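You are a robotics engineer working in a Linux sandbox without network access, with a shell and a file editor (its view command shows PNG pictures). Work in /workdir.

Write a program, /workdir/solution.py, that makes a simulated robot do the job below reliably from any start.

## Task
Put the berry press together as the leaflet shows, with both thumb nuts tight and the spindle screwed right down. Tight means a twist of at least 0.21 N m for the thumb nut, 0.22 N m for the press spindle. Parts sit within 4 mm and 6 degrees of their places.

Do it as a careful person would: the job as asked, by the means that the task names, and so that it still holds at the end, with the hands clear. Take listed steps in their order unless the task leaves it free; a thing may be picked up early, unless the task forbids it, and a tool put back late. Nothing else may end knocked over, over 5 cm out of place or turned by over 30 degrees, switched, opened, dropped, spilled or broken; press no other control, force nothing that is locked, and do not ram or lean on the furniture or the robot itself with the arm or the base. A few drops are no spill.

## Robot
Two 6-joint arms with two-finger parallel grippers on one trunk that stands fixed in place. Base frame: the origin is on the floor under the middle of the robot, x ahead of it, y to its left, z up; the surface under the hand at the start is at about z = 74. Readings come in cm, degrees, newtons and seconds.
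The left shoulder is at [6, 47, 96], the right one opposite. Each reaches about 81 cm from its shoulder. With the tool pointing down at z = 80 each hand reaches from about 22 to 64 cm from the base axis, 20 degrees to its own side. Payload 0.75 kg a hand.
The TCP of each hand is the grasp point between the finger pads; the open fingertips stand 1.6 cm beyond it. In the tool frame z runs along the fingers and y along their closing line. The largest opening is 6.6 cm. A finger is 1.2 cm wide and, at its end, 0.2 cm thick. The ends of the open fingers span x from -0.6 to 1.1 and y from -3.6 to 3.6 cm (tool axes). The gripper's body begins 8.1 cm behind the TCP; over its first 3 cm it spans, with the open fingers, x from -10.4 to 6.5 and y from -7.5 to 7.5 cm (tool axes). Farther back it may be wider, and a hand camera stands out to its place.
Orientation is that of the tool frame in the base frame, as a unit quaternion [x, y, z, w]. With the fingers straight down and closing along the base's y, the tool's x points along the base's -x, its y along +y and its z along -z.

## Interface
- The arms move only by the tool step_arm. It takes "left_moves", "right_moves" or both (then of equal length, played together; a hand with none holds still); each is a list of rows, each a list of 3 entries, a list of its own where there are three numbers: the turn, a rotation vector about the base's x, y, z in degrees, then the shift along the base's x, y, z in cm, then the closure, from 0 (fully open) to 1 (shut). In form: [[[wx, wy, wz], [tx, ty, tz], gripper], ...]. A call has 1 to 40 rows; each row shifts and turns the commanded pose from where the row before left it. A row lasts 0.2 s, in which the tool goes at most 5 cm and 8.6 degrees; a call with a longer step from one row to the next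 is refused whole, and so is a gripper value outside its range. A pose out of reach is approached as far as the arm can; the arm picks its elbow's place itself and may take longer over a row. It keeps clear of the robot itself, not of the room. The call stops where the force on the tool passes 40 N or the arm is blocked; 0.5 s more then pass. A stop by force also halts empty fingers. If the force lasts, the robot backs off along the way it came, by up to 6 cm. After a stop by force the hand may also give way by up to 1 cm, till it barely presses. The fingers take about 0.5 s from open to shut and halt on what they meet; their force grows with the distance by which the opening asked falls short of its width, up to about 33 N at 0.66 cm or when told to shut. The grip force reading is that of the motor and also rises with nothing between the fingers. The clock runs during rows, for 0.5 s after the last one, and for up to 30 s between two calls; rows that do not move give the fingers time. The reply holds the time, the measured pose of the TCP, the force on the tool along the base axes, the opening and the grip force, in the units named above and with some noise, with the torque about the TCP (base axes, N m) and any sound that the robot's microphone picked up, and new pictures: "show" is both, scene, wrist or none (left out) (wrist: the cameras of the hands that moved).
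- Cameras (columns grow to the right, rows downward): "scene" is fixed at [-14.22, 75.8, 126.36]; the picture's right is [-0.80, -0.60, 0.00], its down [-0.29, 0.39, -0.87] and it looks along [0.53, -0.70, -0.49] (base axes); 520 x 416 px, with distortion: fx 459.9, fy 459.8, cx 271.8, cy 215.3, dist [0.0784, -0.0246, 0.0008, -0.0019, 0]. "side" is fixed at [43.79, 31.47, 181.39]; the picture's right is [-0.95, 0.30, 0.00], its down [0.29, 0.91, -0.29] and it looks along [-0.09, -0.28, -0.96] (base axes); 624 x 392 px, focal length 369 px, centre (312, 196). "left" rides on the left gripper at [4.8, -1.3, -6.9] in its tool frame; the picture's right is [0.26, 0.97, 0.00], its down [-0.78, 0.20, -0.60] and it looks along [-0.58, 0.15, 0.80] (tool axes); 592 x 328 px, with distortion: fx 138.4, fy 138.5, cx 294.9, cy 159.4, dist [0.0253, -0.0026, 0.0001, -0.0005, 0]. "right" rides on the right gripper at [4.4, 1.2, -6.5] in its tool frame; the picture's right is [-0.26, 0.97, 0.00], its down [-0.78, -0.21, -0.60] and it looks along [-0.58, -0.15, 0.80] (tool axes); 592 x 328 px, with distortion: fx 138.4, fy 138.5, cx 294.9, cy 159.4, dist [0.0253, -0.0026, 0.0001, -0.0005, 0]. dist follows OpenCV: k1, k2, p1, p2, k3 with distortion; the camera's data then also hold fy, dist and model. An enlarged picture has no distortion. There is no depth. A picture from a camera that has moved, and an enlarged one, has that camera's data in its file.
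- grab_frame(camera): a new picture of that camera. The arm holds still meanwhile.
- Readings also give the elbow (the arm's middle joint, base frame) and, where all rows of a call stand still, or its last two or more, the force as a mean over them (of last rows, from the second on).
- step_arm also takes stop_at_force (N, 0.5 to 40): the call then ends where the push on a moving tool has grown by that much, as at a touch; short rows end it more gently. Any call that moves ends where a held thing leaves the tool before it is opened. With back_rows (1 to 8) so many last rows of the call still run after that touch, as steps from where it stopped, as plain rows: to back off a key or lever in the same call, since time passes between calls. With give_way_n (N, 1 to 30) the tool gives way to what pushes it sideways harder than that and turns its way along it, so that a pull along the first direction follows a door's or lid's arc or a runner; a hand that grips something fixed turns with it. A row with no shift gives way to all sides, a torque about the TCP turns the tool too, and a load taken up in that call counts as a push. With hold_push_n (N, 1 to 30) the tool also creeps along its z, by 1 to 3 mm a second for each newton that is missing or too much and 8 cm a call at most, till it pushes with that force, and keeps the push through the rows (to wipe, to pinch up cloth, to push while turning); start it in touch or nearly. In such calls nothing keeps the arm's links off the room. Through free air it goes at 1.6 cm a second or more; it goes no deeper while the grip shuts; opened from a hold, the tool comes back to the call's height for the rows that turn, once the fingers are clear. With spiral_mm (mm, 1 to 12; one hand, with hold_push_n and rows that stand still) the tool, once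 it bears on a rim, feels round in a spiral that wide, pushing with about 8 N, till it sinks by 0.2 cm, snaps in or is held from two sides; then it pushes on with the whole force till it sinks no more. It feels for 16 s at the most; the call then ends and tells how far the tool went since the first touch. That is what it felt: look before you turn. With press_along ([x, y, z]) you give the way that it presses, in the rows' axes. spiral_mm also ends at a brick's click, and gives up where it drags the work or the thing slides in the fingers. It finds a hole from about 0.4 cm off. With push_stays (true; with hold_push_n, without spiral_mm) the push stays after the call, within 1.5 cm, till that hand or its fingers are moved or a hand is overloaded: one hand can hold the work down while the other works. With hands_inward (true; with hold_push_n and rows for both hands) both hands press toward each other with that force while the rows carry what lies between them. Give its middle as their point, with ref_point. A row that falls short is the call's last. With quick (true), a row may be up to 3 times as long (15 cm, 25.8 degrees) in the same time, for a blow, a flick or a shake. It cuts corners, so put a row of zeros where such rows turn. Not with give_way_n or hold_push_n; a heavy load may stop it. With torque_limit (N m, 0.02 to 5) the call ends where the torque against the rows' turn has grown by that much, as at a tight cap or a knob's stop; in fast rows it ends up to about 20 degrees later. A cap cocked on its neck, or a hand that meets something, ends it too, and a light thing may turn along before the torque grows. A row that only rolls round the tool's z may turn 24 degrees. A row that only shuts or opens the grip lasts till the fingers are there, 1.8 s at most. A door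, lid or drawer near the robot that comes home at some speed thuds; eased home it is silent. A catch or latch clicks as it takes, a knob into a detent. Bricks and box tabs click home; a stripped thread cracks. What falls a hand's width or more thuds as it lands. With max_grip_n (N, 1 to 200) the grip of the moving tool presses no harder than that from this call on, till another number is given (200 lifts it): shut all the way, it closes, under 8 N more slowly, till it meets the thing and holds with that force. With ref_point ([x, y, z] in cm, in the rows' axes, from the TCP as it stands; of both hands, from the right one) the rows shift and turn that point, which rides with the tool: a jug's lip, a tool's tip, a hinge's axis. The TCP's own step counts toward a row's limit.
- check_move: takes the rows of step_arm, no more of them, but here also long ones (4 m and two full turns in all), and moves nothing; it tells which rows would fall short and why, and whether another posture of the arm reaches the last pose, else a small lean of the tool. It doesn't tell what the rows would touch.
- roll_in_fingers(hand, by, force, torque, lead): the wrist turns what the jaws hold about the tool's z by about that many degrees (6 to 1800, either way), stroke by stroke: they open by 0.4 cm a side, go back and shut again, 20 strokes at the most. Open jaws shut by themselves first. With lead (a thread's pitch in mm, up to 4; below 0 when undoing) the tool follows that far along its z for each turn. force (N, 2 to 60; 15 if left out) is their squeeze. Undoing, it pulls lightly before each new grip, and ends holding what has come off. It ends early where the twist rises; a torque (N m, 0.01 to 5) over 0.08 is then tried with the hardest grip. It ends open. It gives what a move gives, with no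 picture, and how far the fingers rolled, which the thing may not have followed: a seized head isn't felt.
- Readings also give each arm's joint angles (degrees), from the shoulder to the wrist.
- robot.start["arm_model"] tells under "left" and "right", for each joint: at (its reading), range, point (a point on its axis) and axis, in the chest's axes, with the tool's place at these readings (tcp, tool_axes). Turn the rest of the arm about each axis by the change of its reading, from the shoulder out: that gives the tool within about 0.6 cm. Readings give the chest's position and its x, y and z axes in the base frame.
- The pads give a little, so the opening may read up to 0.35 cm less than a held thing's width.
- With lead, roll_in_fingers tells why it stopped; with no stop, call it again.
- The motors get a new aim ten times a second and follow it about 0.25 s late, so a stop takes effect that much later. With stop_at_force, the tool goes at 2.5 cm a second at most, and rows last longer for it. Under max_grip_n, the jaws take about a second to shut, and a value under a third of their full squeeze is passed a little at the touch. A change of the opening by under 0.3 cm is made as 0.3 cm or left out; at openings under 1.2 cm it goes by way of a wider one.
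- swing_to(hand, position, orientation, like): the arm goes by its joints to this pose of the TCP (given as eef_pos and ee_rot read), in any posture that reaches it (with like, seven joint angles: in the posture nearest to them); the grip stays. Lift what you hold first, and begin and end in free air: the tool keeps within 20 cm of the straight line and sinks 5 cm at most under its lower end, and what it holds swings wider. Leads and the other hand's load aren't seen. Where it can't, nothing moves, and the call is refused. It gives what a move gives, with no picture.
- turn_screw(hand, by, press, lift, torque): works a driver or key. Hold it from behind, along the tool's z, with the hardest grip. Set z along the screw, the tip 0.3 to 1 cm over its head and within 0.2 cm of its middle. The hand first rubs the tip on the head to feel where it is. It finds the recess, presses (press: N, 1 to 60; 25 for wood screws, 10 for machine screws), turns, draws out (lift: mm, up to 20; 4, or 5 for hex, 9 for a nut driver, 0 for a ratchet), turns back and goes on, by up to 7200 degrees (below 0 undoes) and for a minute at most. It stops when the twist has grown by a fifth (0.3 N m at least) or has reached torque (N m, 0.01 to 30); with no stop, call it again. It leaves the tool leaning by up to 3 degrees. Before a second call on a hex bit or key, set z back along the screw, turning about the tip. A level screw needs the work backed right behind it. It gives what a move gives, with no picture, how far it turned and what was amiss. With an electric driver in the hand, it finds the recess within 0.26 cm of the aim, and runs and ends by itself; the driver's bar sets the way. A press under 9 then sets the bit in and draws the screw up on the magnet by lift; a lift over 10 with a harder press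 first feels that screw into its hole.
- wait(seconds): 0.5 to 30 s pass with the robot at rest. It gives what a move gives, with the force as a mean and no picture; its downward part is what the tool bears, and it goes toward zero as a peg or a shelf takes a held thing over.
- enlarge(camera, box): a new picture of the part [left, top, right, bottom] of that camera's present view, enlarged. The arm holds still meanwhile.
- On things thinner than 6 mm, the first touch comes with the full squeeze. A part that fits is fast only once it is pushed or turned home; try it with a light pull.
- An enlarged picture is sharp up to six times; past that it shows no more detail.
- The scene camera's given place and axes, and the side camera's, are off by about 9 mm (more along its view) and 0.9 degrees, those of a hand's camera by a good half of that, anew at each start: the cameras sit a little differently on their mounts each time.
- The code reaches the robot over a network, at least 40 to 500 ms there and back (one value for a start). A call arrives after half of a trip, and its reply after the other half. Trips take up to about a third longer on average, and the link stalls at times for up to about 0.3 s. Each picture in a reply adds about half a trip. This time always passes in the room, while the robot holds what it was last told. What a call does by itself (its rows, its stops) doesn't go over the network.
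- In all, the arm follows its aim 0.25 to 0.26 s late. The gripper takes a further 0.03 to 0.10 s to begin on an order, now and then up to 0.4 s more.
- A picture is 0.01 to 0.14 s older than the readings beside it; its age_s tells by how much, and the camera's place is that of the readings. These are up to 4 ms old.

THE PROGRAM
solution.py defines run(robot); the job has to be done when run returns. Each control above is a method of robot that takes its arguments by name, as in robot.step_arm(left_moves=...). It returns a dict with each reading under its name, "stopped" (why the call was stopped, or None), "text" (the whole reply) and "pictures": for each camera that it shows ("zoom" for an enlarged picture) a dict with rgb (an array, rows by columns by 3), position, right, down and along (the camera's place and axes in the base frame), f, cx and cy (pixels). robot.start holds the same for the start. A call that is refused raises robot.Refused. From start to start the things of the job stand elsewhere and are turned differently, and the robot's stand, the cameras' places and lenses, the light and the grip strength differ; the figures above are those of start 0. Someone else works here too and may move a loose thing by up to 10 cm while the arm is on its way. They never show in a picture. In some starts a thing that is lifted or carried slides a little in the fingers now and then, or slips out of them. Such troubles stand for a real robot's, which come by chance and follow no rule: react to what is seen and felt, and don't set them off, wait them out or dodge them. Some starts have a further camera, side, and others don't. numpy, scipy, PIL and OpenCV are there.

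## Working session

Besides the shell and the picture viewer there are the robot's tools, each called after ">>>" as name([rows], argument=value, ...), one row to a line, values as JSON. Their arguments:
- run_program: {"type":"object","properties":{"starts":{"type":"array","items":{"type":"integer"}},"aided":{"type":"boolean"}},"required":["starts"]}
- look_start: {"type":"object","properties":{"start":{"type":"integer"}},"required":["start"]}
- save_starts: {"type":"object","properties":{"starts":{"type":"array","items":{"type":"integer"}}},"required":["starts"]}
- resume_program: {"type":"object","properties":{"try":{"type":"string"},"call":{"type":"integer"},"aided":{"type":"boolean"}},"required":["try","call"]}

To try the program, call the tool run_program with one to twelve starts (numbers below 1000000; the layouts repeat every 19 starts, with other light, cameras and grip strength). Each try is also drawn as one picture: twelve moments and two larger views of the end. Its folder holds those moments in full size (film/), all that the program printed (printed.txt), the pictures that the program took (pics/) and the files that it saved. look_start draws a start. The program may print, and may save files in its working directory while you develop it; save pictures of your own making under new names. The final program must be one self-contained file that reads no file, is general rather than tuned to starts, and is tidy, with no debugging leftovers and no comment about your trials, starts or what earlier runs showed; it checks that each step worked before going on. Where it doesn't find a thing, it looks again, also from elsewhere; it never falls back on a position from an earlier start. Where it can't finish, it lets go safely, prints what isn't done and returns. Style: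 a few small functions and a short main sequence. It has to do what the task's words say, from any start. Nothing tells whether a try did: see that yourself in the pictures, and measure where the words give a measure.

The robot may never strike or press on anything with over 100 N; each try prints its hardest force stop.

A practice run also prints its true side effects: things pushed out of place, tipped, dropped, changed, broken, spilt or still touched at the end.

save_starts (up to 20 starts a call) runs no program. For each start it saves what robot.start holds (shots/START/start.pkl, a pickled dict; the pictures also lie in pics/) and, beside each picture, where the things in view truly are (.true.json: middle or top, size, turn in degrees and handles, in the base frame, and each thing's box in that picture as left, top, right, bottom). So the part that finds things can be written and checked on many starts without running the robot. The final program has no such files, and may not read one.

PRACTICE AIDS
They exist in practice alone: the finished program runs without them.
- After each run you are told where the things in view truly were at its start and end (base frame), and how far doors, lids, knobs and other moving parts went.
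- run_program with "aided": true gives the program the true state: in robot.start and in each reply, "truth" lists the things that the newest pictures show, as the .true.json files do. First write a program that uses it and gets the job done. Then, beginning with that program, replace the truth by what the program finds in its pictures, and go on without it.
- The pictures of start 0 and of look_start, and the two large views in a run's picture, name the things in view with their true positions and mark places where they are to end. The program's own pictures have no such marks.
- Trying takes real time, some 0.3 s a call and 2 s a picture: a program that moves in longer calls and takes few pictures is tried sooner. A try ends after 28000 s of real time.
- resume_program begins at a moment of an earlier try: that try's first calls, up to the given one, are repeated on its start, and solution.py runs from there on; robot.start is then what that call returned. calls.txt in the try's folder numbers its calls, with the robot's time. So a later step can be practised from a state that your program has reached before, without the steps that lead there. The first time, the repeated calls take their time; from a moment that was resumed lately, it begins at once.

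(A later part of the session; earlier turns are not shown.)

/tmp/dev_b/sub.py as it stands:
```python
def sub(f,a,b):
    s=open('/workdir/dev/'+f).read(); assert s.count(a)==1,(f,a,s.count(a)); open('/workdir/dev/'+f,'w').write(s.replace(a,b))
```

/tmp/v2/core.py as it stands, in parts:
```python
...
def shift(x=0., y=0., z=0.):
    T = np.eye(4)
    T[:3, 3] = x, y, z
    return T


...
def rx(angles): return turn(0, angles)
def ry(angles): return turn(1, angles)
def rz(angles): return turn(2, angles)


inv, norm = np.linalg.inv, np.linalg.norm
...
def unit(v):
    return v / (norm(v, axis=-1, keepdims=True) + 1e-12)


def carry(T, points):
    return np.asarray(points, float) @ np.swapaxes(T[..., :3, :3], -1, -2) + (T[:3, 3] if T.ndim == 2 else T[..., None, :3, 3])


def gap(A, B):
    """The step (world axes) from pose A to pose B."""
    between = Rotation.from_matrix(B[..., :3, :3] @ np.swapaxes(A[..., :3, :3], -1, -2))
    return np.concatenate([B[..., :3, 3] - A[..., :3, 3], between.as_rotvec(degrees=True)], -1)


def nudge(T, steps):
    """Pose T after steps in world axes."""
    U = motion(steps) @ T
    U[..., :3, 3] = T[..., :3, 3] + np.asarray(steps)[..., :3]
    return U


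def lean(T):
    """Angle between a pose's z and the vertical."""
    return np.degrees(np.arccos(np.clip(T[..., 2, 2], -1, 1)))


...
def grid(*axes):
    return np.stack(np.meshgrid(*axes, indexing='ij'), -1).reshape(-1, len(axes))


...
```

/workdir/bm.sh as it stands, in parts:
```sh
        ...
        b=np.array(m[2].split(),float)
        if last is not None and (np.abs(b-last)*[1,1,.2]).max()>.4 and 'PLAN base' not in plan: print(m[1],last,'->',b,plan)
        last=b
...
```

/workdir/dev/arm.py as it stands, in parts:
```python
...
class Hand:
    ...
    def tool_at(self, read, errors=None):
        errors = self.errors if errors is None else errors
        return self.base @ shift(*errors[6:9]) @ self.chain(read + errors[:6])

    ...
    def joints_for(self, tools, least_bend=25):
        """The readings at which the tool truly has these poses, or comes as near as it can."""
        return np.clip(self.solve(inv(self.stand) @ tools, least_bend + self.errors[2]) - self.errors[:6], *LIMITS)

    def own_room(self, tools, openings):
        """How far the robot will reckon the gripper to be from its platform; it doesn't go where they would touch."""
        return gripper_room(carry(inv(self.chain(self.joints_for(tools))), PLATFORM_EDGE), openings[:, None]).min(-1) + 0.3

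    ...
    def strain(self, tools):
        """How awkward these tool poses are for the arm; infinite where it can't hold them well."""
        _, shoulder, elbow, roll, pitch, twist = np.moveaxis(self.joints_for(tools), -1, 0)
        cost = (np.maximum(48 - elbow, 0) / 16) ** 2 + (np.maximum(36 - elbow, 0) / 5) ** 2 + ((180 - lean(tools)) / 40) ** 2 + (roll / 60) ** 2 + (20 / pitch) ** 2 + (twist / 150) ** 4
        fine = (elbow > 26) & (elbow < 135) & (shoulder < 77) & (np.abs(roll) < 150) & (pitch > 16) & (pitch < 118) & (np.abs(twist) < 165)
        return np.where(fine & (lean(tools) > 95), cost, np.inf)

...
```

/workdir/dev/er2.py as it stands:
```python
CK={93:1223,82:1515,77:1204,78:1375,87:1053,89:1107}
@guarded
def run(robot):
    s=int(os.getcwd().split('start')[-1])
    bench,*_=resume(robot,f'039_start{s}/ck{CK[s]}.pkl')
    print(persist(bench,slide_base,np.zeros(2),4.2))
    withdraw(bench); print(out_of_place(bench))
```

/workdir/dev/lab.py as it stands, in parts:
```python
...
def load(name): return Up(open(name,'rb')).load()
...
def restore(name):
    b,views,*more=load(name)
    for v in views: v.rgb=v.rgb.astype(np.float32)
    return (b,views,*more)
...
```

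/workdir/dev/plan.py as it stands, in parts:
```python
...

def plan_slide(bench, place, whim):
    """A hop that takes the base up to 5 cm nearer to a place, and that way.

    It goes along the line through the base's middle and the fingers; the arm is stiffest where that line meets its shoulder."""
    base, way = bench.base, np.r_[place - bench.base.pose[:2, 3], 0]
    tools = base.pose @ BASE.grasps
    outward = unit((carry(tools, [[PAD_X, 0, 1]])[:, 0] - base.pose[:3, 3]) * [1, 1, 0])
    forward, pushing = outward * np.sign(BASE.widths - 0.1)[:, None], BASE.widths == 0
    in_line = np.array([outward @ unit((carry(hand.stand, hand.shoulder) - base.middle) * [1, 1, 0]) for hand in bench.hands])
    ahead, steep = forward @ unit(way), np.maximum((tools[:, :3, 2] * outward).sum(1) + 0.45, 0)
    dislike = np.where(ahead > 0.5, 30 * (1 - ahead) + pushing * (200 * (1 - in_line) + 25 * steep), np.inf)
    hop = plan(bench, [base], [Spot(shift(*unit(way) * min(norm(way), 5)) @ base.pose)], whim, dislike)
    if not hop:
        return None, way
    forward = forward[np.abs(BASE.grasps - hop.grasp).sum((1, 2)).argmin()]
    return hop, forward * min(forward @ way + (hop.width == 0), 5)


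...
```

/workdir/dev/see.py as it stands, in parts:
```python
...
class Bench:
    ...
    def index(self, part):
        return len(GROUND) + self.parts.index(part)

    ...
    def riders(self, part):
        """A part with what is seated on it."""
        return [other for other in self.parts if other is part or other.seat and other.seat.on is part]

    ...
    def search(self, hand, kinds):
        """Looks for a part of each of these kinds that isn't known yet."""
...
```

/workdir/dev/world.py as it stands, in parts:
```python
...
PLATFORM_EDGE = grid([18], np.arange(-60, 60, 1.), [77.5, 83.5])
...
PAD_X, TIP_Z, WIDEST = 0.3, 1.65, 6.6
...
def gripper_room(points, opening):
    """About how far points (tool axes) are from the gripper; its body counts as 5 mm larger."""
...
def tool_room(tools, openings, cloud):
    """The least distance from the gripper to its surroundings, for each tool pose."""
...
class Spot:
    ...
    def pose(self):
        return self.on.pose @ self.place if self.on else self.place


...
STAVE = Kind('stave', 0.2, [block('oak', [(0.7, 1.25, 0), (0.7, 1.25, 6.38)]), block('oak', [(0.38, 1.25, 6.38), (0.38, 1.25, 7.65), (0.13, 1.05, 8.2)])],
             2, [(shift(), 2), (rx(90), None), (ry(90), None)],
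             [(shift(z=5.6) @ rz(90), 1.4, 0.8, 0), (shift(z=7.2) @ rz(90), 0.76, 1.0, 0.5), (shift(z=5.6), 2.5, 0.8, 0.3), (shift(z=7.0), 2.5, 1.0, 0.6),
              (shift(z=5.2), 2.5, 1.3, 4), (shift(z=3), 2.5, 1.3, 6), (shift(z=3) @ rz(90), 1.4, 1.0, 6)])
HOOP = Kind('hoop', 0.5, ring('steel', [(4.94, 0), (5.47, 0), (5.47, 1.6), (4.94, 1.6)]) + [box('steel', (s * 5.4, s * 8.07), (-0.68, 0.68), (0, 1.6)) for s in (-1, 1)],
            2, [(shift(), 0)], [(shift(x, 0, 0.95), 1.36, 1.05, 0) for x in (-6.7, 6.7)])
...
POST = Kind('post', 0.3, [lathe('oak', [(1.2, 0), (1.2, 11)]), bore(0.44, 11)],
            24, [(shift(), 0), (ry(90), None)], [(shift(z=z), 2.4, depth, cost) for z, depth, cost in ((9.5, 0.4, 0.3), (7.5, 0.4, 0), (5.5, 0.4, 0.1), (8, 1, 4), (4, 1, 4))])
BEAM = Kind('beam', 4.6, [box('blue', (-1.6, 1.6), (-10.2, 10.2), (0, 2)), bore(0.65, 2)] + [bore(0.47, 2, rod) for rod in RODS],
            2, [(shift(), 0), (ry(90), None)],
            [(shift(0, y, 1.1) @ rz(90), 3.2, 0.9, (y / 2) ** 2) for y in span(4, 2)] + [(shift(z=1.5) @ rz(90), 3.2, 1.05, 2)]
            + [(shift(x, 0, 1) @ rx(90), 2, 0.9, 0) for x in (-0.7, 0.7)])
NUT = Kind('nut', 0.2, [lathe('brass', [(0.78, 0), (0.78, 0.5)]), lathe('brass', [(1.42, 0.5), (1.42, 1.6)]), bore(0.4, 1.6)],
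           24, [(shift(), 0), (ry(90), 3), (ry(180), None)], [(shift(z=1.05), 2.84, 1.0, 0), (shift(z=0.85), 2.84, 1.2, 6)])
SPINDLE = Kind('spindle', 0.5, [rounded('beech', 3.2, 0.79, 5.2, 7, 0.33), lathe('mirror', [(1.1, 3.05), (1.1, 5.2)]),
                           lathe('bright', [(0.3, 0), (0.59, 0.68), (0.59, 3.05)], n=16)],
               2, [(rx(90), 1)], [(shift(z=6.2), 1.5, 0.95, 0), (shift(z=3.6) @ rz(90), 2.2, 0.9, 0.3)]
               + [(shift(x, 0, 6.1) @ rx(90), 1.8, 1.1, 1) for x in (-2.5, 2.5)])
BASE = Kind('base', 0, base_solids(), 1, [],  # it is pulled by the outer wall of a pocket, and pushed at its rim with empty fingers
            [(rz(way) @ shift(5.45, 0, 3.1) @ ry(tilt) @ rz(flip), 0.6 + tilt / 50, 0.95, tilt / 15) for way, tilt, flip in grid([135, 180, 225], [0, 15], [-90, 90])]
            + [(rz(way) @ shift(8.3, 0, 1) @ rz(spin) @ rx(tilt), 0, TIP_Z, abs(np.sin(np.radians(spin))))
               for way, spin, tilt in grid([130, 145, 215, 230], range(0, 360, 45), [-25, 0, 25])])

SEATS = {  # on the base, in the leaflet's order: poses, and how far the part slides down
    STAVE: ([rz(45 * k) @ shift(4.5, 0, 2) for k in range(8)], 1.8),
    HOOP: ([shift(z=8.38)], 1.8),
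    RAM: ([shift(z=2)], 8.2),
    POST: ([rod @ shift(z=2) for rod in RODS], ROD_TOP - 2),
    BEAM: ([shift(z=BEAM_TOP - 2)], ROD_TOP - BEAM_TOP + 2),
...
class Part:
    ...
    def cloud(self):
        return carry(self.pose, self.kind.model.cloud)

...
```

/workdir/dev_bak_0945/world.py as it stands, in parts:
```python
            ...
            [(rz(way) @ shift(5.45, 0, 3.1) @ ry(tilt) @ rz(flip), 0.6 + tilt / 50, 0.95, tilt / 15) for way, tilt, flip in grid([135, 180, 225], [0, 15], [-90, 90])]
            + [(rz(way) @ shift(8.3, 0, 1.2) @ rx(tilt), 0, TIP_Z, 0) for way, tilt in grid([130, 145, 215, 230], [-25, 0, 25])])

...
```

```bash
cd /workdir && python - <<'E'
import pickle,glob,re
for run in sorted(glob.glob('runs/03[479]_start*')+glob.glob('runs/040*')):
    log=open(run+'/log.txt').read() if glob.glob(run+'/log.txt') else ''
    m=re.search(r'\[(\d+) \d+s\] DONE tighten spindle',log); m2=re.search(r'\[(\d+) \d+s\] DONE fill hoop',log)
    if not m2: continue
    first=None; last=None
    for f in sorted(glob.glob(run+'/st/*.truth')):
        n=int(f[-10:-6])
        if n<int(m2.group(1)): continue
        T=pickle.load(open(f,'rb')); T=T['things'] if isinstance(T,dict) else T
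        h=[t for t in T if t['name']=='basket hoop']
        if h:
            last=(n,h[0]['centre'][2],h[0]['tilt'])
            if h[0]['tilt']>2 and not first: first=last
    print(run[5:],'spindle done',m and m.group(1),'hauls after',log[m.end():].count('HAUL') if m else None,'first tilt',first,'last',last)
E
```

```text
034_start19 spindle done 1149 hauls after 1 first tilt None last None
034_start21 spindle done 1408 hauls after 1 first tilt None last None
034_start23 spindle done 1295 hauls after 0 first tilt None last None
034_start24 spindle done 1129 hauls after 0 first tilt None last None
034_start25 spindle done None hauls after None first tilt None last None
034_start26 spindle done 1227 hauls after 0 first tilt None last None
034_start30 spindle done None hauls after None first tilt None last None
034_start37 spindle done None hauls after None first tilt None last None
037_start41 spindle done 1300 hauls after 0 first tilt None last None
037_start46 spindle done 1014 hauls after 0 first tilt None last None
037_start47 spindle done 1423 hauls after 0 first tilt None last None
037_start50 spindle done 1210 hauls after 2 first tilt None last None
037_start52 spindle done 1266 hauls after 37 first tilt None last None
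037_start54 spindle done 1376 hauls after 0 first tilt None last None
037_start55 spindle done None hauls after None first tilt None last None
037_start56 spindle done 1706 hauls after 0 first tilt None last None
039_start76 spindle done 1206 hauls after 0 first tilt None last (1199, 84.4, 0)
039_start77 spindle done 1204 hauls after 5 first tilt None last (1293, 84.4, 0)
039_start78 spindle done 1375 hauls after 2 first tilt None last (1415, 84.4, 0)
039_start80 spindle done 1048 hauls after 0 first tilt None last (1041, 84.4, 0)
039_start82 spindle done 1515 hauls after 6 first tilt (1611, 84.6, 16) last (1632, 84.4, 1)
039_start86 spindle done 1350 hauls after 0 first tilt None last (1342, 84.4, 0)
039_start87 spindle done 1053 hauls after 2 first tilt None last (1091, 84.4, 0)
039_start89 spindle done 1107 hauls after 2 first tilt None last (1148, 84.4, 0)
039_start91 spindle done 1440 hauls after 0 first tilt None last (1433, 84.4, 0)
039_start93 spindle done 1223 hauls after 20 first tilt None last (1572, 84.4, 0)
```

```bash
cd /workdir/dev && cat o31.py | head -20; cat > o40.py <<'E'
import re,glob,sys
from lab import *
for run in ['039_start77','039_start78','039_start82','039_start87','039_start89','040_start93','041_start93']:
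    lines=open(f'../runs/{run}/log.txt').read().split('\n')
    k0=max([i for i,l in enumerate(lines) if 'DONE tighten spindle' in l]+[0])
    sts=sorted(int(f[-8:-4]) for f in glob.glob(f'../runs/{run}/st/*.pkl'))
    lastplan=None
    for l in lines[k0:]:
        if 'PLAN base' in l: lastplan=l
        if 'HAUL' in l:
            n=int(l[1:l.index(' ')]); v=[np.array(x.split(),float) for x in re.findall(r'\[([-\d. e]+)\]',l[l.index('HAUL'):])]
            b0,*_=restore(f'../runs/{run}/st/{max(s for s in sts if s<n):04d}.pkl'); n1=min(s for s in sts if s>n); b1,*_=restore(f'../runs/{run}/st/{n1:04d}.pkl')
            side=0 if ' left ' in lastplan else 1; h=b0.hands[side]
            q=np.array(re.findall(r'\[([-\d. e]+)\]',lastplan)[-1].split(),float); R=h.tool_at(q)
            tools=b0.base.pose@BASE.grasps; outw=unit((tools[:,:3,3]-b0.base.pose[:3,3])*[1,1,0])
            g=np.argmin(norm(gap(tools,R[None])[:,3:],axis=1)+1e3*(BASE.widths>0)); t0=tools[g]; t1=nudge(t0,v[1])
            def room(t,b,kind): return min(gripper_room(carry(inv(t),p.cloud),0).min() for p in b.parts if p.kind is kind)
            T=pickle.load(open(f'../runs/{run}/st/{n1:04d}.truth','rb')); T=T['things'] if isinstance(T,dict) else T
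            tilt=[t['tilt'] for t in T if t['name']=='basket hoop']
            rel=carry(inv(b1.base.pose),carry(t1,[PAD_X,0,TIP_Z])); 
            print(run,n,f'tilt {180-lean(t0):.0f} hoop room {room(t0,b0,HOOP):.1f}>{room(t1,b1,HOOP):.1f} stave {room(t1,b1,STAVE):.1f} post {room(t1,b1,POST):.1f} beam {room(t1,b1,BEAM):.1f} tip r {norm(rel[:2]):.1f} way {np.degrees(np.arctan2(rel[1],rel[0]))%360:.0f} z {rel[2]:.1f} basemove',gap(b0.base.pose,b1.base.pose)[[0,1,5]],'hooptilt',tilt)
E
python o40.py; grep HAUL ../runs/039_start{93,82,77}/log.txt | awk -F'[][ ]' '$2<200' | cut -c1-160
```

```text
from offl2 import *
from lab import load
for a in sys.argv[1:]:
    n,b,*_=load('/workdir/runs/'+a); t=''; t0=time.time(); p0=b.base.pose[:2,3]
    for _ in range(6):
        if norm(b.base.pose[:2,3])<3.5: break
        hop,w=plan_slide(b,np.zeros(2),0); t+=tell(hop)+f'{w[:2]}'
        if not hop: break
        T=b.base.pose@hop.grasp; t+=f'room{tool_room(T[None],0.8,b.cloud(b.base))[0]:.1f} spin{BASE.costs[np.abs(BASE.grasps - hop.grasp).sum((1, 2)).argmin()]:.0f}'
        for p in b.riders(b.base): p.pose=shift(*w)@p.pose
    print(a,p0,t,f'{time.time()-t0:.0f}s')
039_start77 1216 tilt 37 hoop room 1.1>0.8 stave 1.8 post 2.3 beam 0.5 tip r 7.9 way 131 z 0.7 basemove [ 0.02 -0.03  0.01] hooptilt [0]
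039_start77 1236 tilt 37 hoop room 1.1>0.5 stave 0.6 post 3.0 beam 1.2 tip r 6.4 way 132 z 2.0 basemove [ 1.61 -1.15 -3.55] hooptilt [0]
039_start77 1253 tilt 26 hoop room 1.8>1.1 stave 1.4 post 1.4 beam 0.4 tip r 7.8 way 130 z 0.4 basemove [ 0.3  -0.42 -0.49] hooptilt [0]
039_start77 1270 tilt 26 hoop room 1.8>1.1 stave 1.6 post 0.8 beam 0.4 tip r 7.8 way 131 z 0.5 basemove [ 0.5 -0.5 -1.4] hooptilt [0]
039_start77 1288 tilt 29 hoop room 1.0>0.7 stave 1.8 post 0.9 beam 0.9 tip r 7.3 way 130 z 0.8 basemove [ 0.58 -0.58  0.54] hooptilt [0]
039_start78 1390 tilt 30 hoop room 0.3>-0.1 stave 0.5 post 2.6 beam 1.5 tip r 7.3 way 220 z 1.6 basemove [1.53 0.56 4.89] hooptilt [0]
039_start78 1410 tilt 37 hoop room 0.7>0.4 stave 1.3 post 3.6 beam 2.9 tip r 7.4 way 218 z 1.8 basemove [ 1.59  1.52 -1.41] hooptilt [0]
039_start82 1527 tilt 38 hoop room 0.7>0.4 stave 0.9 post 3.8 beam 3.3 tip r 7.7 way 217 z 1.1 basemove [ 0.02  0.03 -0.04] hooptilt [0]
039_start82 1547 tilt 38 hoop room 0.7>0.6 stave 1.0 post 3.6 beam 3.5 tip r 7.6 way 218 z 1.1 basemove [ 1.07  1.02 -1.85] hooptilt [0]
039_start82 1566 tilt 29 hoop room 0.8>0.6 stave 2.1 post 2.3 beam 1.2 tip r 7.4 way 215 z 1.2 basemove [1.4  0.98 0.85] hooptilt [0]
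039_start82 1585 tilt 37 hoop room 0.7>-0.2 stave 0.8 post 4.1 beam 3.2 tip r 7.4 way 214 z 1.0 basemove [1.41 0.75 3.42] hooptilt [0]
039_start82 1606 tilt 33 hoop room 1.2>-0.3 stave 0.7 post 3.0 beam 1.0 tip r 6.6 way 209 z 2.2 basemove [2.69 1.79 3.31] hooptilt [16]
039_start82 1627 tilt 38 hoop room 0.7>0.7 stave 1.3 post 3.4 beam 3.1 tip r 7.7 way 222 z 1.4 basemove [ 2.03  2.47 -3.33] hooptilt [1]
039_start87 1067 tilt 38 hoop room 1.0>0.5 stave 1.5 post 2.2 beam 0.4 tip r 7.6 way 130 z 0.6 basemove [ 0.13 -0.14 -0.07] hooptilt [0]
039_start87 1086 tilt 45 hoop room 1.7>1.0 stave 1.7 post 3.4 beam 2.4 tip r 7.6 way 131 z 0.9 basemove [ 1.56 -1.39 -3.55] hooptilt [0]
039_start89 1125 tilt 37 hoop room 1.1>0.5 stave 0.6 post 3.1 beam 1.2 tip r 6.3 way 226 z 2.0 basemove [1.67 1.48 3.66] hooptilt [0]
039_start89 1143 tilt 37 hoop room 1.2>0.7 stave 1.8 post 2.4 beam 0.5 tip r 7.8 way 228 z 0.6 basemove [0.6  0.56 1.43] hooptilt [0]
040_start93 1251 tilt 26 hoop room 1.1>1.1 stave 0.8 post 0.2 beam 0.1 tip r 6.2 way 132 z 2.6 basemove [ 1.73 -2.3   8.36] hooptilt [0]
040_start93 1288 tilt 37 hoop room 1.1>0.3 stave 0.5 post 2.8 beam 1.4 tip r 6.4 way 127 z 2.3 basemove [ 2.3  -1.28 -6.06] hooptilt [0]
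040_start93 1326 tilt 29 hoop room 2.0>0.7 stave 0.9 post 1.0 beam 0.2 tip r 6.4 way 138 z 2.8 basemove [ 1.41 -1.35  3.33] hooptilt [0]
040_start93 1365 tilt 38 hoop room 1.2>0.8 stave 0.9 post 3.1 beam 1.4 tip r 6.9 way 231 z 2.3 basemove [1.05 1.25 0.97] hooptilt [0]
040_start93 1403 tilt 37 hoop room 0.9>0.5 stave 0.7 post 1.6 beam 1.9 tip r 6.4 way 129 z 2.1 basemove [ 0.5  -0.44 -0.44] hooptilt [0]
040_start93 1442 tilt 37 hoop room 0.9>-0.1 stave 0.4 post 2.7 beam 2.9 tip r 6.2 way 146 z 2.1 basemove [ 1.58 -0.59 -5.96] hooptilt [0]
040_start93 1479 tilt 29 hoop room 1.9>0.6 stave 0.7 post 0.7 beam 0.3 tip r 6.3 way 139 z 2.6 basemove [ 1.43 -1.22  4.76] hooptilt [0]
041_start93 1267 tilt 26 hoop room 1.1>-0.3 stave 1.3 post 1.9 beam 1.3 tip r 6.7 way 155 z 2.0 basemove [ 2.6  -1.52 -4.47] hooptilt [19]
041_start93 1314 tilt 37 hoop room 0.8>0.2 stave 0.9 post 3.3 beam 3.1 tip r 7.6 way 137 z 1.3 basemove [ 1.54 -1.67  0.63] hooptilt [19]
041_start93 1351 tilt 37 hoop room 0.8>0.7 stave 1.4 post 3.7 beam 3.5 tip r 7.9 way 140 z 1.4 basemove [ 2.04 -2.19  1.65] hooptilt [19]
041_start93 1400 tilt 37 hoop room 1.1>0.1 stave 0.6 post 1.7 beam 0.7 tip r 6.7 way 246 z 2.3 basemove [0.77 0.67 0.51] hooptilt [24]
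041_start93 1448 tilt 29 hoop room 1.9>0.8 stave 0.7 post 0.9 beam 0.6 tip r 6.6 way 139 z 2.1 basemove [ 1.38 -0.9  -0.41] hooptilt [20]
041_start93 1496 tilt 37 hoop room 1.1>-0.2 stave 0.9 post 1.3 beam 0.7 tip r 7.3 way 248 z 2.2 basemove [1.57 1.07 2.53] hooptilt [23]
../runs/039_start93/log.txt:[100 143s] HAUL [-5. -0.  0.] [-1.51  0.26  0.06 -0.04  0.4   0.85] F [ 7.2 -7.3  0.3] 0.74
../runs/039_start93/log.txt:[121 170s] HAUL [-5.    0.03  0.  ] [-1.85  0.07  0.37 -0.64 -0.19  0.35] F [ 4.2 -5.3  1.1] 0.7
../runs/039_start93/log.txt:[143 198s] HAUL [-5.   -0.08  0.  ] [-4.97 -0.49  0.08 -0.13  0.25 -0.25] F [24.2 -7.4 -4. ] 0.5
../runs/039_start93/log.txt:[164 226s] HAUL [-3.61  3.46  0.  ] [-3.95  3.63  0.05  0.06 -0.14 -0.1 ] F [ 18.2 -21.2 -11.4] 0.48
../runs/039_start93/log.txt:[181 248s] HAUL [-1.81  1.73  0.  ] [-1.78  1.75  0.04  0.08  0.07  0.  ] F [ 17.9 -19.8 -10.4] 0.48
../runs/039_start82/log.txt:[83 146s] HAUL [-3.53 -3.54  0.  ] [-3.72 -3.86  0.08 -0.04 -0.08  0.58] F [15.7 17.6 -5.9] 0.76
../runs/039_start82/log.txt:[104 180s] HAUL [-3.55 -3.52  0.  ] [-3.42 -3.39  0.07  0.11 -0.13  0.62] F [17.4 19.6 -7.8] 0.48
../runs/039_start82/log.txt:[121 207s] HAUL [-1.83 -1.87  0.  ] [-1.75 -1.73  0.03 -0.05 -0.02  0.32] F [ 18.2  18.7 -10.3] 0.48
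../runs/039_start77/log.txt:[88 134s] HAUL [-2.98  0.02  0.  ] [-3.38 -0.22  0.01 -0.09  0.25  0.5 ] F [21.6 -7.7 -4.5] 0.49
../runs/039_start77/log.txt:[108 163s] HAUL [-3.44  3.34  0.  ] [-3.47  3.22  0.02 -0.   -0.07 -0.37] F [ 15.9 -19.4  -9.3] 0.49
```

```bash
cd /workdir/dev && cp ../dev_bak_039/arm.py arm.py && cp ../dev_bak_039/world.py world.py && cat > o41.py <<'E'
from lab import *
holds=[(way,spin,tilt,pitch) for way,spin,tilt,pitch in grid([122,130,138,145],range(0,360,30),[-40,-25,0,25,40],np.arange(0,360,7.5))]
H=np.array(holds); H=np.vstack([H,H*[-1,1,1,1]])
G=rz(H[:,0])@shift(8.3,0,1.2)@rz(H[:,1])@rx(H[:,2])@ry(H[:,3])@shift(-PAD_X,0,-TIP_Z)
out=unit((carry(G,[[PAD_X,0,1.65]])[:,0])*[1,1,0]); inward=-(G[:,:3,2]*out).sum(1)
ok=(lean(G)>120)&(inward>0.35); H,G,out,inward=H[ok],G[ok],out[ok],inward[ok]
loose=np.vstack([carry(HOOP_T,k.model.cloud) for k in (HOOP,) for HOOP_T in SEATS[k][0]])
rest=np.vstack([carry(T,k.model.cloud) for k in (BEAM,POST,NUT,SPINDLE,STAVE) for T in SEATS[k][0]])
def slips(g,o):
    tip=8.3*o
    return np.array([shift(*(carry(rz(a),o*r)-tip+[0,0,z]))@g for a in (-18,0,18) for r,z in ((7.2,0),(6.2,1.2))])
RH=np.array([gripper_room(carry(inv(slips(g,o)),loose),0).min() for g,o in zip(G,out)])
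RR=np.array([gripper_room(carry(inv(slips(g,o)[2:4]),rest),0).min() for g,o in zip(G,out)])
print(len(G),np.percentile(RH,[10,50,90,99]))
for a in ['039_start93/ck1223','039_start82/ck1515','039_start77/ck1204','039_start78/ck1375']:
    n,b,*_=load('/workdir/runs/'+a+'.pkl')
    for frac in (1,.4):
        P=shift(*(frac-1)*b.base.pose[:3,3])@b.base.pose; way=-unit(P[:3,3]*[1,1,0]); rows=[]
        for h in b.hands:
            T=P@G; o=out@P[:3,:3].T; inl=o@unit((carry(h.stand,h.shoulder)-P[:3,3])*[1,1,0])
            st=np.maximum(h.strain(T),h.strain(shift(*way*3)@T)); c=st+200*(1-inl)+30*(1+o@way)
            for k in np.flatnonzero((c<25)&(RH>0.3)):
                room=min(tool_room(T[k][None],0.8,np.vstack([carry(P,BASE.model.cloud),carry(b.stand,PLATFORM_EDGE)]))[0],h.own_room(T[k][None],np.array([.8]))[0])
                if room>0.25: rows.append((c[k]+10*max(1.5-RH[k],0)+10*max(.5-RR[k],0),h.side,H[k],f'tilt {180-lean(G[k]):.0f} in {np.degrees(np.arcsin(inward[k])):.0f} hoop {RH[k]:.1f} rest {RR[k]:.1f} room {room:.1f} strain {st[k]:.1f} line {np.degrees(np.arccos(inl[k])):.0f}',h.joints_for(T[k]).round()))
        print(a,P[:2,3],len(rows))
        for r in sorted(rows,key=lambda r:r[0])[:5]: print('   %.1f'%r[0],*r[1:])
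E
time python o41.py
```

```text
2008 [-0.58  0.78  2.16  2.84]
039_start93/ck1223 [-13.63   4.75] 314
   10.2 left [138. 180.  25. 135.] tilt 50 in 45 hoop 2.2 rest 0.6 room 0.5 strain 6.8 line 2 [ -62.   43.  115.  126.   38. -127.]
   10.5 left [138. 150.  40. 150.] tilt 48 in 45 hoop 1.8 rest 0.7 room 0.6 strain 7.1 line 2 [ -59.   42.  117.  134.   34. -103.]
   10.7 left [138.  180.   25.  142.5] tilt 44 in 37 hoop 1.3 rest 0.6 room 0.5 strain 4.9 line 2 [ -62.   42.  111.  105.   32. -106.]
   10.7 left [145. 180.  25. 135.] tilt 50 in 45 hoop 1.5 rest 0.4 room 0.6 strain 5.6 line 9 [ -66.   45.  112.  110.   40. -120.]
   10.7 left [138.  150.    0.  127.5] tilt 52 in 43 hoop 1.7 rest 0.8 room 0.6 strain 7.3 line 2 [ -34.   45.  115. -123.   42.  157.]
039_start93/ck1223 [-5.45  1.9 ] 444
   8.2 left [145.  60.  40. 225.] tilt 57 in 48 hoop 1.9 rest 0.7 room 0.4 strain 5.6 line 5 [-60.  54.  96. 110.  44. -19.]
   8.5 left [145.   60.   40.  217.5] tilt 53 in 48 hoop 1.8 rest 0.7 room 0.5 strain 5.9 line 5 [-57.  51.  99. 118.  35. -22.]
   8.9 left [145. 180.  25. 135.] tilt 50 in 45 hoop 1.5 rest 0.4 room 0.6 strain 5.4 line 5 [ -57.   51.   96.  107.   33. -106.]
   8.9 left [145. 270. -40. 195.] tilt 42 in 38 hoop 1.4 rest 0.5 room 0.5 strain 5.5 line 5 [ -39.   47.   97. -107.   18.   16.]
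   9.1 left [145.  60.  40. 210.] tilt 48 in 47 hoop 1.8 rest 0.7 room 0.6 strain 6.6 line 5 [-53.  49. 100. 127.  26. -28.]
039_start82/ck1515 [-9.49 -8.61] 245
   7.2 right [-145.   300.   -40.   217.5] tilt 53 in 48 hoop 2.0 rest 0.7 room 0.5 strain 7.0 line 2 [  57.   43.  121. -134.   38.   36.]
   7.2 right [-138.   210.     0.   127.5] tilt 52 in 43 hoop 1.7 rest 0.8 room 0.6 strain 6.4 line 5 [  24.   44.  115.  108.   40. -157.]
   7.5 right [-138.  330.  -40.  210.] tilt 48 in 45 hoop 1.6 rest 0.5 room 0.5 strain 6.5 line 5 [ 30.  41. 120. 128.  32.  77.]
   7.6 right [-145.  180.  -40.  135.] tilt 57 in 45 hoop 1.4 rest 0.4 room 0.5 strain 6.1 line 2 [  63.   47.  115. -114.   46.  107.]
   7.7 right [-145.  120.   40.  135.] tilt 57 in 48 hoop 2.0 rest 0.7 room 0.5 strain 7.5 line 2 [  60.   46.  119. -125.   45. -148.]
039_start82/ck1515 [-3.8  -3.44] 206
   6.3 right [-145.  300.  -40.  225.] tilt 57 in 48 hoop 2.0 rest 0.7 room 0.4 strain 6.2 line 2 [  57.   52.  102. -118.   39.   19.]
   6.4 right [-138.   210.     0.   127.5] tilt 52 in 43 hoop 1.7 rest 0.8 room 0.6 strain 5.5 line 5 [  28.   51.   97.   99.   36. -141.]
   6.7 right [-145.   300.   -40.   217.5] tilt 53 in 48 hoop 2.0 rest 0.7 room 0.5 strain 6.6 line 2 [  54.   49.  104. -126.   30.   23.]
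   7.0 right [-138.  330.  -40.  210.] tilt 48 in 45 hoop 1.6 rest 0.5 room 0.5 strain 6.0 line 5 [ 32.  48. 102. 116.  25.  94.]
   7.0 right [-145.   210.     0.   127.5] tilt 52 in 43 hoop 1.9 rest 0.5 room 0.6 strain 6.7 line 2 [  31.   49.  102.  114.   32. -148.]
039_start77/ck1204 [-6.94  3.12] 145
   7.8 left [130.  180.   25.  142.5] tilt 44 in 37 hoop 1.7 rest 0.8 room 0.5 strain 4.6 line 5 [-68.  41. 112. 101.  33. -98.]
   9.5 left [130. 180.  25. 135.] tilt 50 in 45 hoop 2.4 rest 0.9 room 0.3 strain 6.3 line 5 [ -68.   42.  117.  121.   37. -118.]
   9.8 left [130. 150.  40. 150.] tilt 48 in 45 hoop 1.7 rest 0.8 room 0.6 strain 6.6 line 5 [-66.  41. 118. 129.  34. -93.]
   9.9 left [130. 330. -40. 210.] tilt 48 in 45 hoop 1.7 rest 0.8 room 0.6 strain 6.8 line 5 [-66.  41. 119. 131.  34.  85.]
   10.9 left [130.  270.  -40.  172.5] tilt 41 in 40 hoop 1.6 rest 0.8 room 0.6 strain 7.7 line 5 [-61.  38. 117. 131.  20. 134.]
039_start77/ck1204 [-2.77  1.25] 229
   7.2 left [130.  180.   25.  142.5] tilt 44 in 37 hoop 1.7 rest 0.8 room 0.5 strain 4.4 line 2 [-63.  45. 104.  98.  30. -89.]
   7.5 left [130.  90.  40. 195.] tilt 42 in 38 hoop 1.8 rest 0.7 room 0.4 strain 4.8 line 2 [-61.  43. 106. 105.  24. -20.]
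   9.0 left [130.  210.    0.  127.5] tilt 52 in 43 hoop 1.6 rest 0.7 room 0.6 strain 6.3 line 2 [ -66.   47.  107.  111.   39. -143.]
   9.0 left [130. 180.  25. 135.] tilt 50 in 45 hoop 2.4 rest 0.9 room 0.6 strain 6.3 line 2 [ -63.   45.  109.  121.   33. -112.]
   9.4 left [130. 150.  40. 150.] tilt 48 in 45 hoop 1.7 rest 0.8 room 0.6 strain 6.7 line 2 [-61.  44. 110. 129.  29. -88.]
039_start78/ck1375 [-5.58 -2.89] 243
   7.4 right [-138.  180.  -40.  135.] tilt 57 in 45 hoop 2.2 rest 0.6 room 0.5 strain 6.2 line 0 [  61.   46.  117. -115.   47.  115.]
   7.7 right [-138.  300.  -40.  225.] tilt 57 in 48 hoop 2.1 rest 0.8 room 0.3 strain 6.6 line 0 [  60.   46.  120. -125.   47.   39.]
   7.8 right [-145.   300.   -40.   217.5] tilt 53 in 48 hoop 2.0 rest 0.7 room 0.5 strain 6.0 line 7 [  60.   44.  119. -120.   40.   37.]
   7.9 right [-138.   180.   -25.   142.5] tilt 44 in 37 hoop 1.3 rest 0.6 room 0.5 strain 5.2 line 0 [  56.   40.  116. -107.   29.  110.]
   8.1 right [-138.  180.  -25.  135.] tilt 50 in 45 hoop 2.3 rest 0.6 room 0.5 strain 7.0 line 0 [  55.   41.  120. -128.   35.  130.]
039_start78/ck1375 [-2.23 -1.16] 244
   7.0 right [-145.  300.  -40.  225.] tilt 57 in 48 hoop 2.0 rest 0.7 room 0.5 strain 5.6 line 6 [  60.   49.  109. -110.   45.   28.]
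   7.4 right [-138.  180.  -40.  135.] tilt 57 in 45 hoop 2.2 rest 0.6 room 0.5 strain 6.2 line 1 [  58.   48.  110. -115.   44.  109.]
   7.4 right [-145.   300.   -40.   217.5] tilt 53 in 48 hoop 2.0 rest 0.7 room 0.6 strain 6.0 line 6 [  56.   46.  111. -119.   37.   32.]
   7.7 right [-138.   180.   -25.   142.5] tilt 44 in 37 hoop 1.3 rest 0.6 room 0.5 strain 4.9 line 1 [  53.   43.  108. -103.   26.  102.]
   7.8 right [-138.  300.  -40.  225.] tilt 57 in 48 hoop 2.1 rest 0.8 room 0.5 strain 6.6 line 1 [  56.   48.  113. -126.   43.   34.]
real	0m3.745s
user	0m3.916s
sys	0m0.028s
```

```bash
cd /workdir/dev && python - <<'E'
from sub import sub
sub('world.py','grid([130, 145, 215, 230], range(0, 360, 45), [-25, 0, 25])','grid([130, 138, 145, 215, 222, 230], range(0, 360, 45), [-25, 0, 25])')
sub('world.py','tilt)), 0, TIP_Z, abs(np.sin(np.radians(spin))))' if False else ', 0, TIP_Z, abs(np.sin(np.radians(spin))))',', 0, TIP_Z, 0)')
sub('plan.py','''def plan_slide(bench, place, whim):
''','''def slip_room(grasp):
    """How far the gripper stays from the seated hoop if fingers that push the base slip over its rim and along it."""
    tip = carry(grasp, [PAD_X, 0, TIP_Z])
    slipped = np.array([shift(*carry(rz(way), tip * [0.75, 0.75, 2]) - tip) @ grasp for way in (-18, 0, 18)])
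    return gripper_room(carry(inv(slipped) @ SEATS[HOOP][0][0], HOOP.model.cloud), 0).min()


def plan_slide(bench, place, whim):
''')
sub('plan.py','''    ahead, steep = forward @ unit(way), np.maximum((tools[:, :3, 2] * outward).sum(1) + 0.45, 0)
    dislike = np.where(ahead > 0.5, 30 * (1 - ahead) + pushing * (200 * (1 - in_line) + 25 * steep), np.inf)
''','''    ahead, tight = forward @ unit(way), np.maximum(2 - np.array([slip_room(grasp) for grasp in BASE.grasps]), 0)
    dislike = np.where(ahead > 0.5, 30 * (1 - ahead) + pushing * (200 * (1 - in_line) + 10 * tight), np.inf)
''')
E
cat > o31.py <<'E'
from offl2 import *
from lab import load
print(len(BASE.grasps))
for a in sys.argv[1:]:
    n,b,*_=load('/workdir/runs/'+a); t=''; t0=time.time(); p0=b.base.pose[:2,3]
    for _ in range(8):
        if norm(b.base.pose[:2,3])<3.5: break
        hop,w=plan_slide(b,np.zeros(2),0)
        if not hop: t+='NONE'; break
        T=b.base.pose@hop.grasp; o=unit(carry(hop.grasp,[PAD_X,0,TIP_Z])*[1,1,0])
        t+=f'\n   {hop.hand.side} w{hop.width} {w[:2]} tilt {180-lean(T):.0f} in {np.degrees(np.arcsin(-hop.grasp[:3,2]@o)):.0f} room{tool_room(T[None],0.8,b.cloud(b.base))[0]:.1f} slip {slip_room(hop.grasp):.1f} q {hop.hand.joints_for(T).round()}'
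        for p in b.riders(b.base): p.pose=shift(*w*.6)@p.pose
    print(a,p0,f'{time.time()-t0:.0f}s',t)
E
python o31.py 039_start93/ck1223.pkl 039_start82/ck1515.pkl 039_start77/ck1204.pkl 039_start78/ck1375.pkl 039_start87/ck1053.pkl 039_start89/ck1107.pkl 037_start52/ck1266.pkl 037_start50/ck1210.pkl 037_start46/ck1014.pkl
```

```text
2919
039_start93/ck1223.pkl [-13.63   4.75] 6s 
   left w0.0 [ 3.37 -3.69] tilt 50 in 45 room0.9 slip 2.1 q [ -38.   43.  118. -136.   37.  -52.]
   left w0.0 [ 3.53 -3.54] tilt 50 in 45 room0.6 slip 2.2 q [ -60.   46.  109.  122.   35. -121.]
   right w0.0 [3.58 3.49] tilt 44 in 37 room0.6 slip 1.8 q [ 61.  52.  87. -73.  33.  70.]
   left w0.0 [ 3.53 -3.54] tilt 50 in 45 room0.6 slip 2.2 q [ -55.   48.  104.  125.   31. -118.]
   right w0.0 [3.21 3.12] tilt 44 in 37 room0.6 slip 1.8 q [ 57.  55.  81. -69.  30.  62.]
   left w0.0 [ 3.48 -3.48] tilt 50 in 45 room0.6 slip 2.2 q [ -50.   50.   97.  125.   27. -114.]
039_start82/ck1515.pkl [-9.49 -8.61] 4s 
   right w0.0 [3.31 3.74] tilt 50 in 45 room0.6 slip 2.1 q [ 27.  43. 118. 120.  36.  53.]
   right w0.0 [3.75 3.31] tilt 50 in 45 room0.6 slip 2.1 q [ 34.  44. 115. 134.  31.  51.]
   right w0.0 [3.48 3.59] tilt 50 in 45 room0.6 slip 2.3 q [  51.   46.  108. -135.   26.  119.]
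   right w0.0 [3.34 3.45] tilt 50 in 45 room0.6 slip 2.3 q [  50.   48.  101. -130.   23.  113.]
039_start77/ck1204.pkl [-6.94  3.12] 2s 
   left w0.0 [ 3.45 -3.62] tilt 44 in 37 room0.6 slip 1.8 q [-68.  41. 112. 101.  33. -98.]
   left w0.0 [ 3.45 -3.62] tilt 44 in 37 room0.6 slip 1.8 q [-67.  44. 106.  96.  31. -90.]
039_start78/ck1375.pkl [-5.58 -2.89] 1s 
   right w0.0 [3.73 3.33] tilt 50 in 45 room0.6 slip 2.3 q [  55.   41.  120. -128.   35.  130.]
039_start87/ck1053.pkl [-5.52  3.18] 2s 
   left w0.0 [ 3.39 -3.67] tilt 44 in 37 room0.6 slip 1.8 q [ -64.   42.  111.  103.   33. -105.]
   left w0.0 [ 2.77 -3.  ] tilt 44 in 37 room0.6 slip 1.8 q [-63.  45. 104.  98.  32. -97.]
039_start89/ck1107.pkl [-6.48 -2.29] 2s 
   right w0.0 [3.41 3.66] tilt 44 in 37 room0.7 slip 1.8 q [  65.   41.  112. -101.   33.  105.]
   right w0.0 [2.79 2.99] tilt 44 in 37 room0.7 slip 1.8 q [ 64.  44. 106. -96.  32.  98.]
037_start52/ck1266.pkl [-13.55   5.35] 5s 
   left w0.0 [ 3.63 -3.44] tilt 44 in 37 room1.8 slip 1.8 q [ -64.   42.  111.  104.   33. -102.]
   left w0.0 [ 3.63 -3.44] tilt 44 in 37 room0.6 slip 1.8 q [-62.  45. 105.  99.  31. -95.]
   left w0.0 [ 3.63 -3.44] tilt 44 in 37 room0.6 slip 1.8 q [-61.  48.  98.  94.  30. -87.]
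   right w0.0 [3.49 3.58] tilt 50 in 45 room0.6 slip 2.3 q [  58.   52.   92. -106.   29.  100.]
   left w0.0 [ 3.63 -3.44] tilt 44 in 37 room0.6 slip 1.8 q [-56.  50.  92.  92.  27. -80.]
037_start50/ck1210.pkl [-5.74 -3.45] 2s 
   right w0.0 [3.47 3.6 ] tilt 44 in 37 room0.6 slip 1.8 q [  63.   41.  114. -102.   33.  107.]
   right w0.0 [3.1  3.22] tilt 44 in 37 room0.6 slip 1.8 q [ 62.  43. 107. -97.  32. 100.]
037_start46/ck1014.pkl [-3.08  2.71] 1s 
   left w0.0 [ 3.24 -3.81] tilt 44 in 37 room0.6 slip 1.8 q [ -69.   41.  113.  108.   32. -100.]
```

```bash
cd /workdir; ./build.sh core.py world.py arm.py plan.py see.py act.py main.py lab.py job.py er2.py && python solution.py && echo ok
```

```text
ok
```

>>> resume_program(try="039_start93", call=1223, aided=true)

```text
start 93: the program ran to its end; ended at 2217 s after 130 calls; force stops 5, the hardest at 52 N; side effects: none; picture: runs/042_start93/film.png
truly, at the start (base frame, cm): oak stave middle [47.5, 19.0, 79.3], turned -90.0 degrees; oak stave middle [47.5, 24.5, 79.3], turned -90.0 degrees; oak stave middle [47.5, 30.0, 79.3], turned -90.0 degrees; oak stave middle [47.5, 35.5, 79.3], turned -90.0 degrees; oak stave middle [54.5, 19.0, 79.3], turned -90.0 degrees; oak stave middle [54.5, 24.5, 79.3], turned -90.0 degrees; oak stave middle [54.5, 30.0, 79.3], turned -90.0 degrees; oak stave middle [54.5, 35.5, 79.3], turned -90.0 degrees; basket hoop middle [50.5, -18.5, 76.0], turned -90.0 degrees; press ram middle [41.9, -39.1, 79.5], turned -27.0 degrees; press beam middle [33.6, 17.6, 75.6], turned 92.0 degrees; hollow post middle [62.5, 22.0, 80.7], turned -90.0 degrees; hollow post middle [62.5, 30.0, 80.7], turned -90.0 degrees; thumb nut middle [34.9, -18.5, 75.2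], turned -136.0 degrees; thumb nut middle [38.9, -28.7, 76.0], turned -99.0 degrees; press spindle middle [60.0, -31.0, 78.9], turned -90.0 degrees
truly, at the end (base frame, cm): oak stave middle [48.0, 3.7, 81.3], turned 174.0 degrees; oak stave middle [49.7, 6.7, 81.3], turned -51.0 degrees; oak stave middle [49.0, 0.4, 81.3], turned -141.0 degrees; oak stave middle [52.0, -1.2, 81.3], turned 84.0 degrees; oak stave middle [55.3, -0.3, 81.3], turned -51.0 degrees; oak stave middle [56.0, 6.0, 81.3], turned -141.0 degrees; oak stave middle [53.0, 7.7, 81.3], turned -96.0 degrees; oak stave middle [57.0, 2.7, 81.3], turned 174.0 degrees; basket hoop middle [52.4, 3.2, 84.4], turned -96.0 degrees; press ram middle [52.4, 3.2, 81.9], turned 85.0 degrees; press beam middle [52.6, 3.1, 89.2], turned -97.0 degrees; hollow post middle [53.6, 11.7, 82.7], turned -149.0 degrees; hollow post middle [51.6, -5.4, 82.7], turned -134.0 degrees; thumb nut middle [53.5, 11.8, 91.0], turned 61.0 degrees; thumb nut middle [51.6, -5.3, 91.0], turned -104.0 degrees; press spindle middle [52.6, 3.1, 90.7], turned -122.0 degrees
True
[]
```

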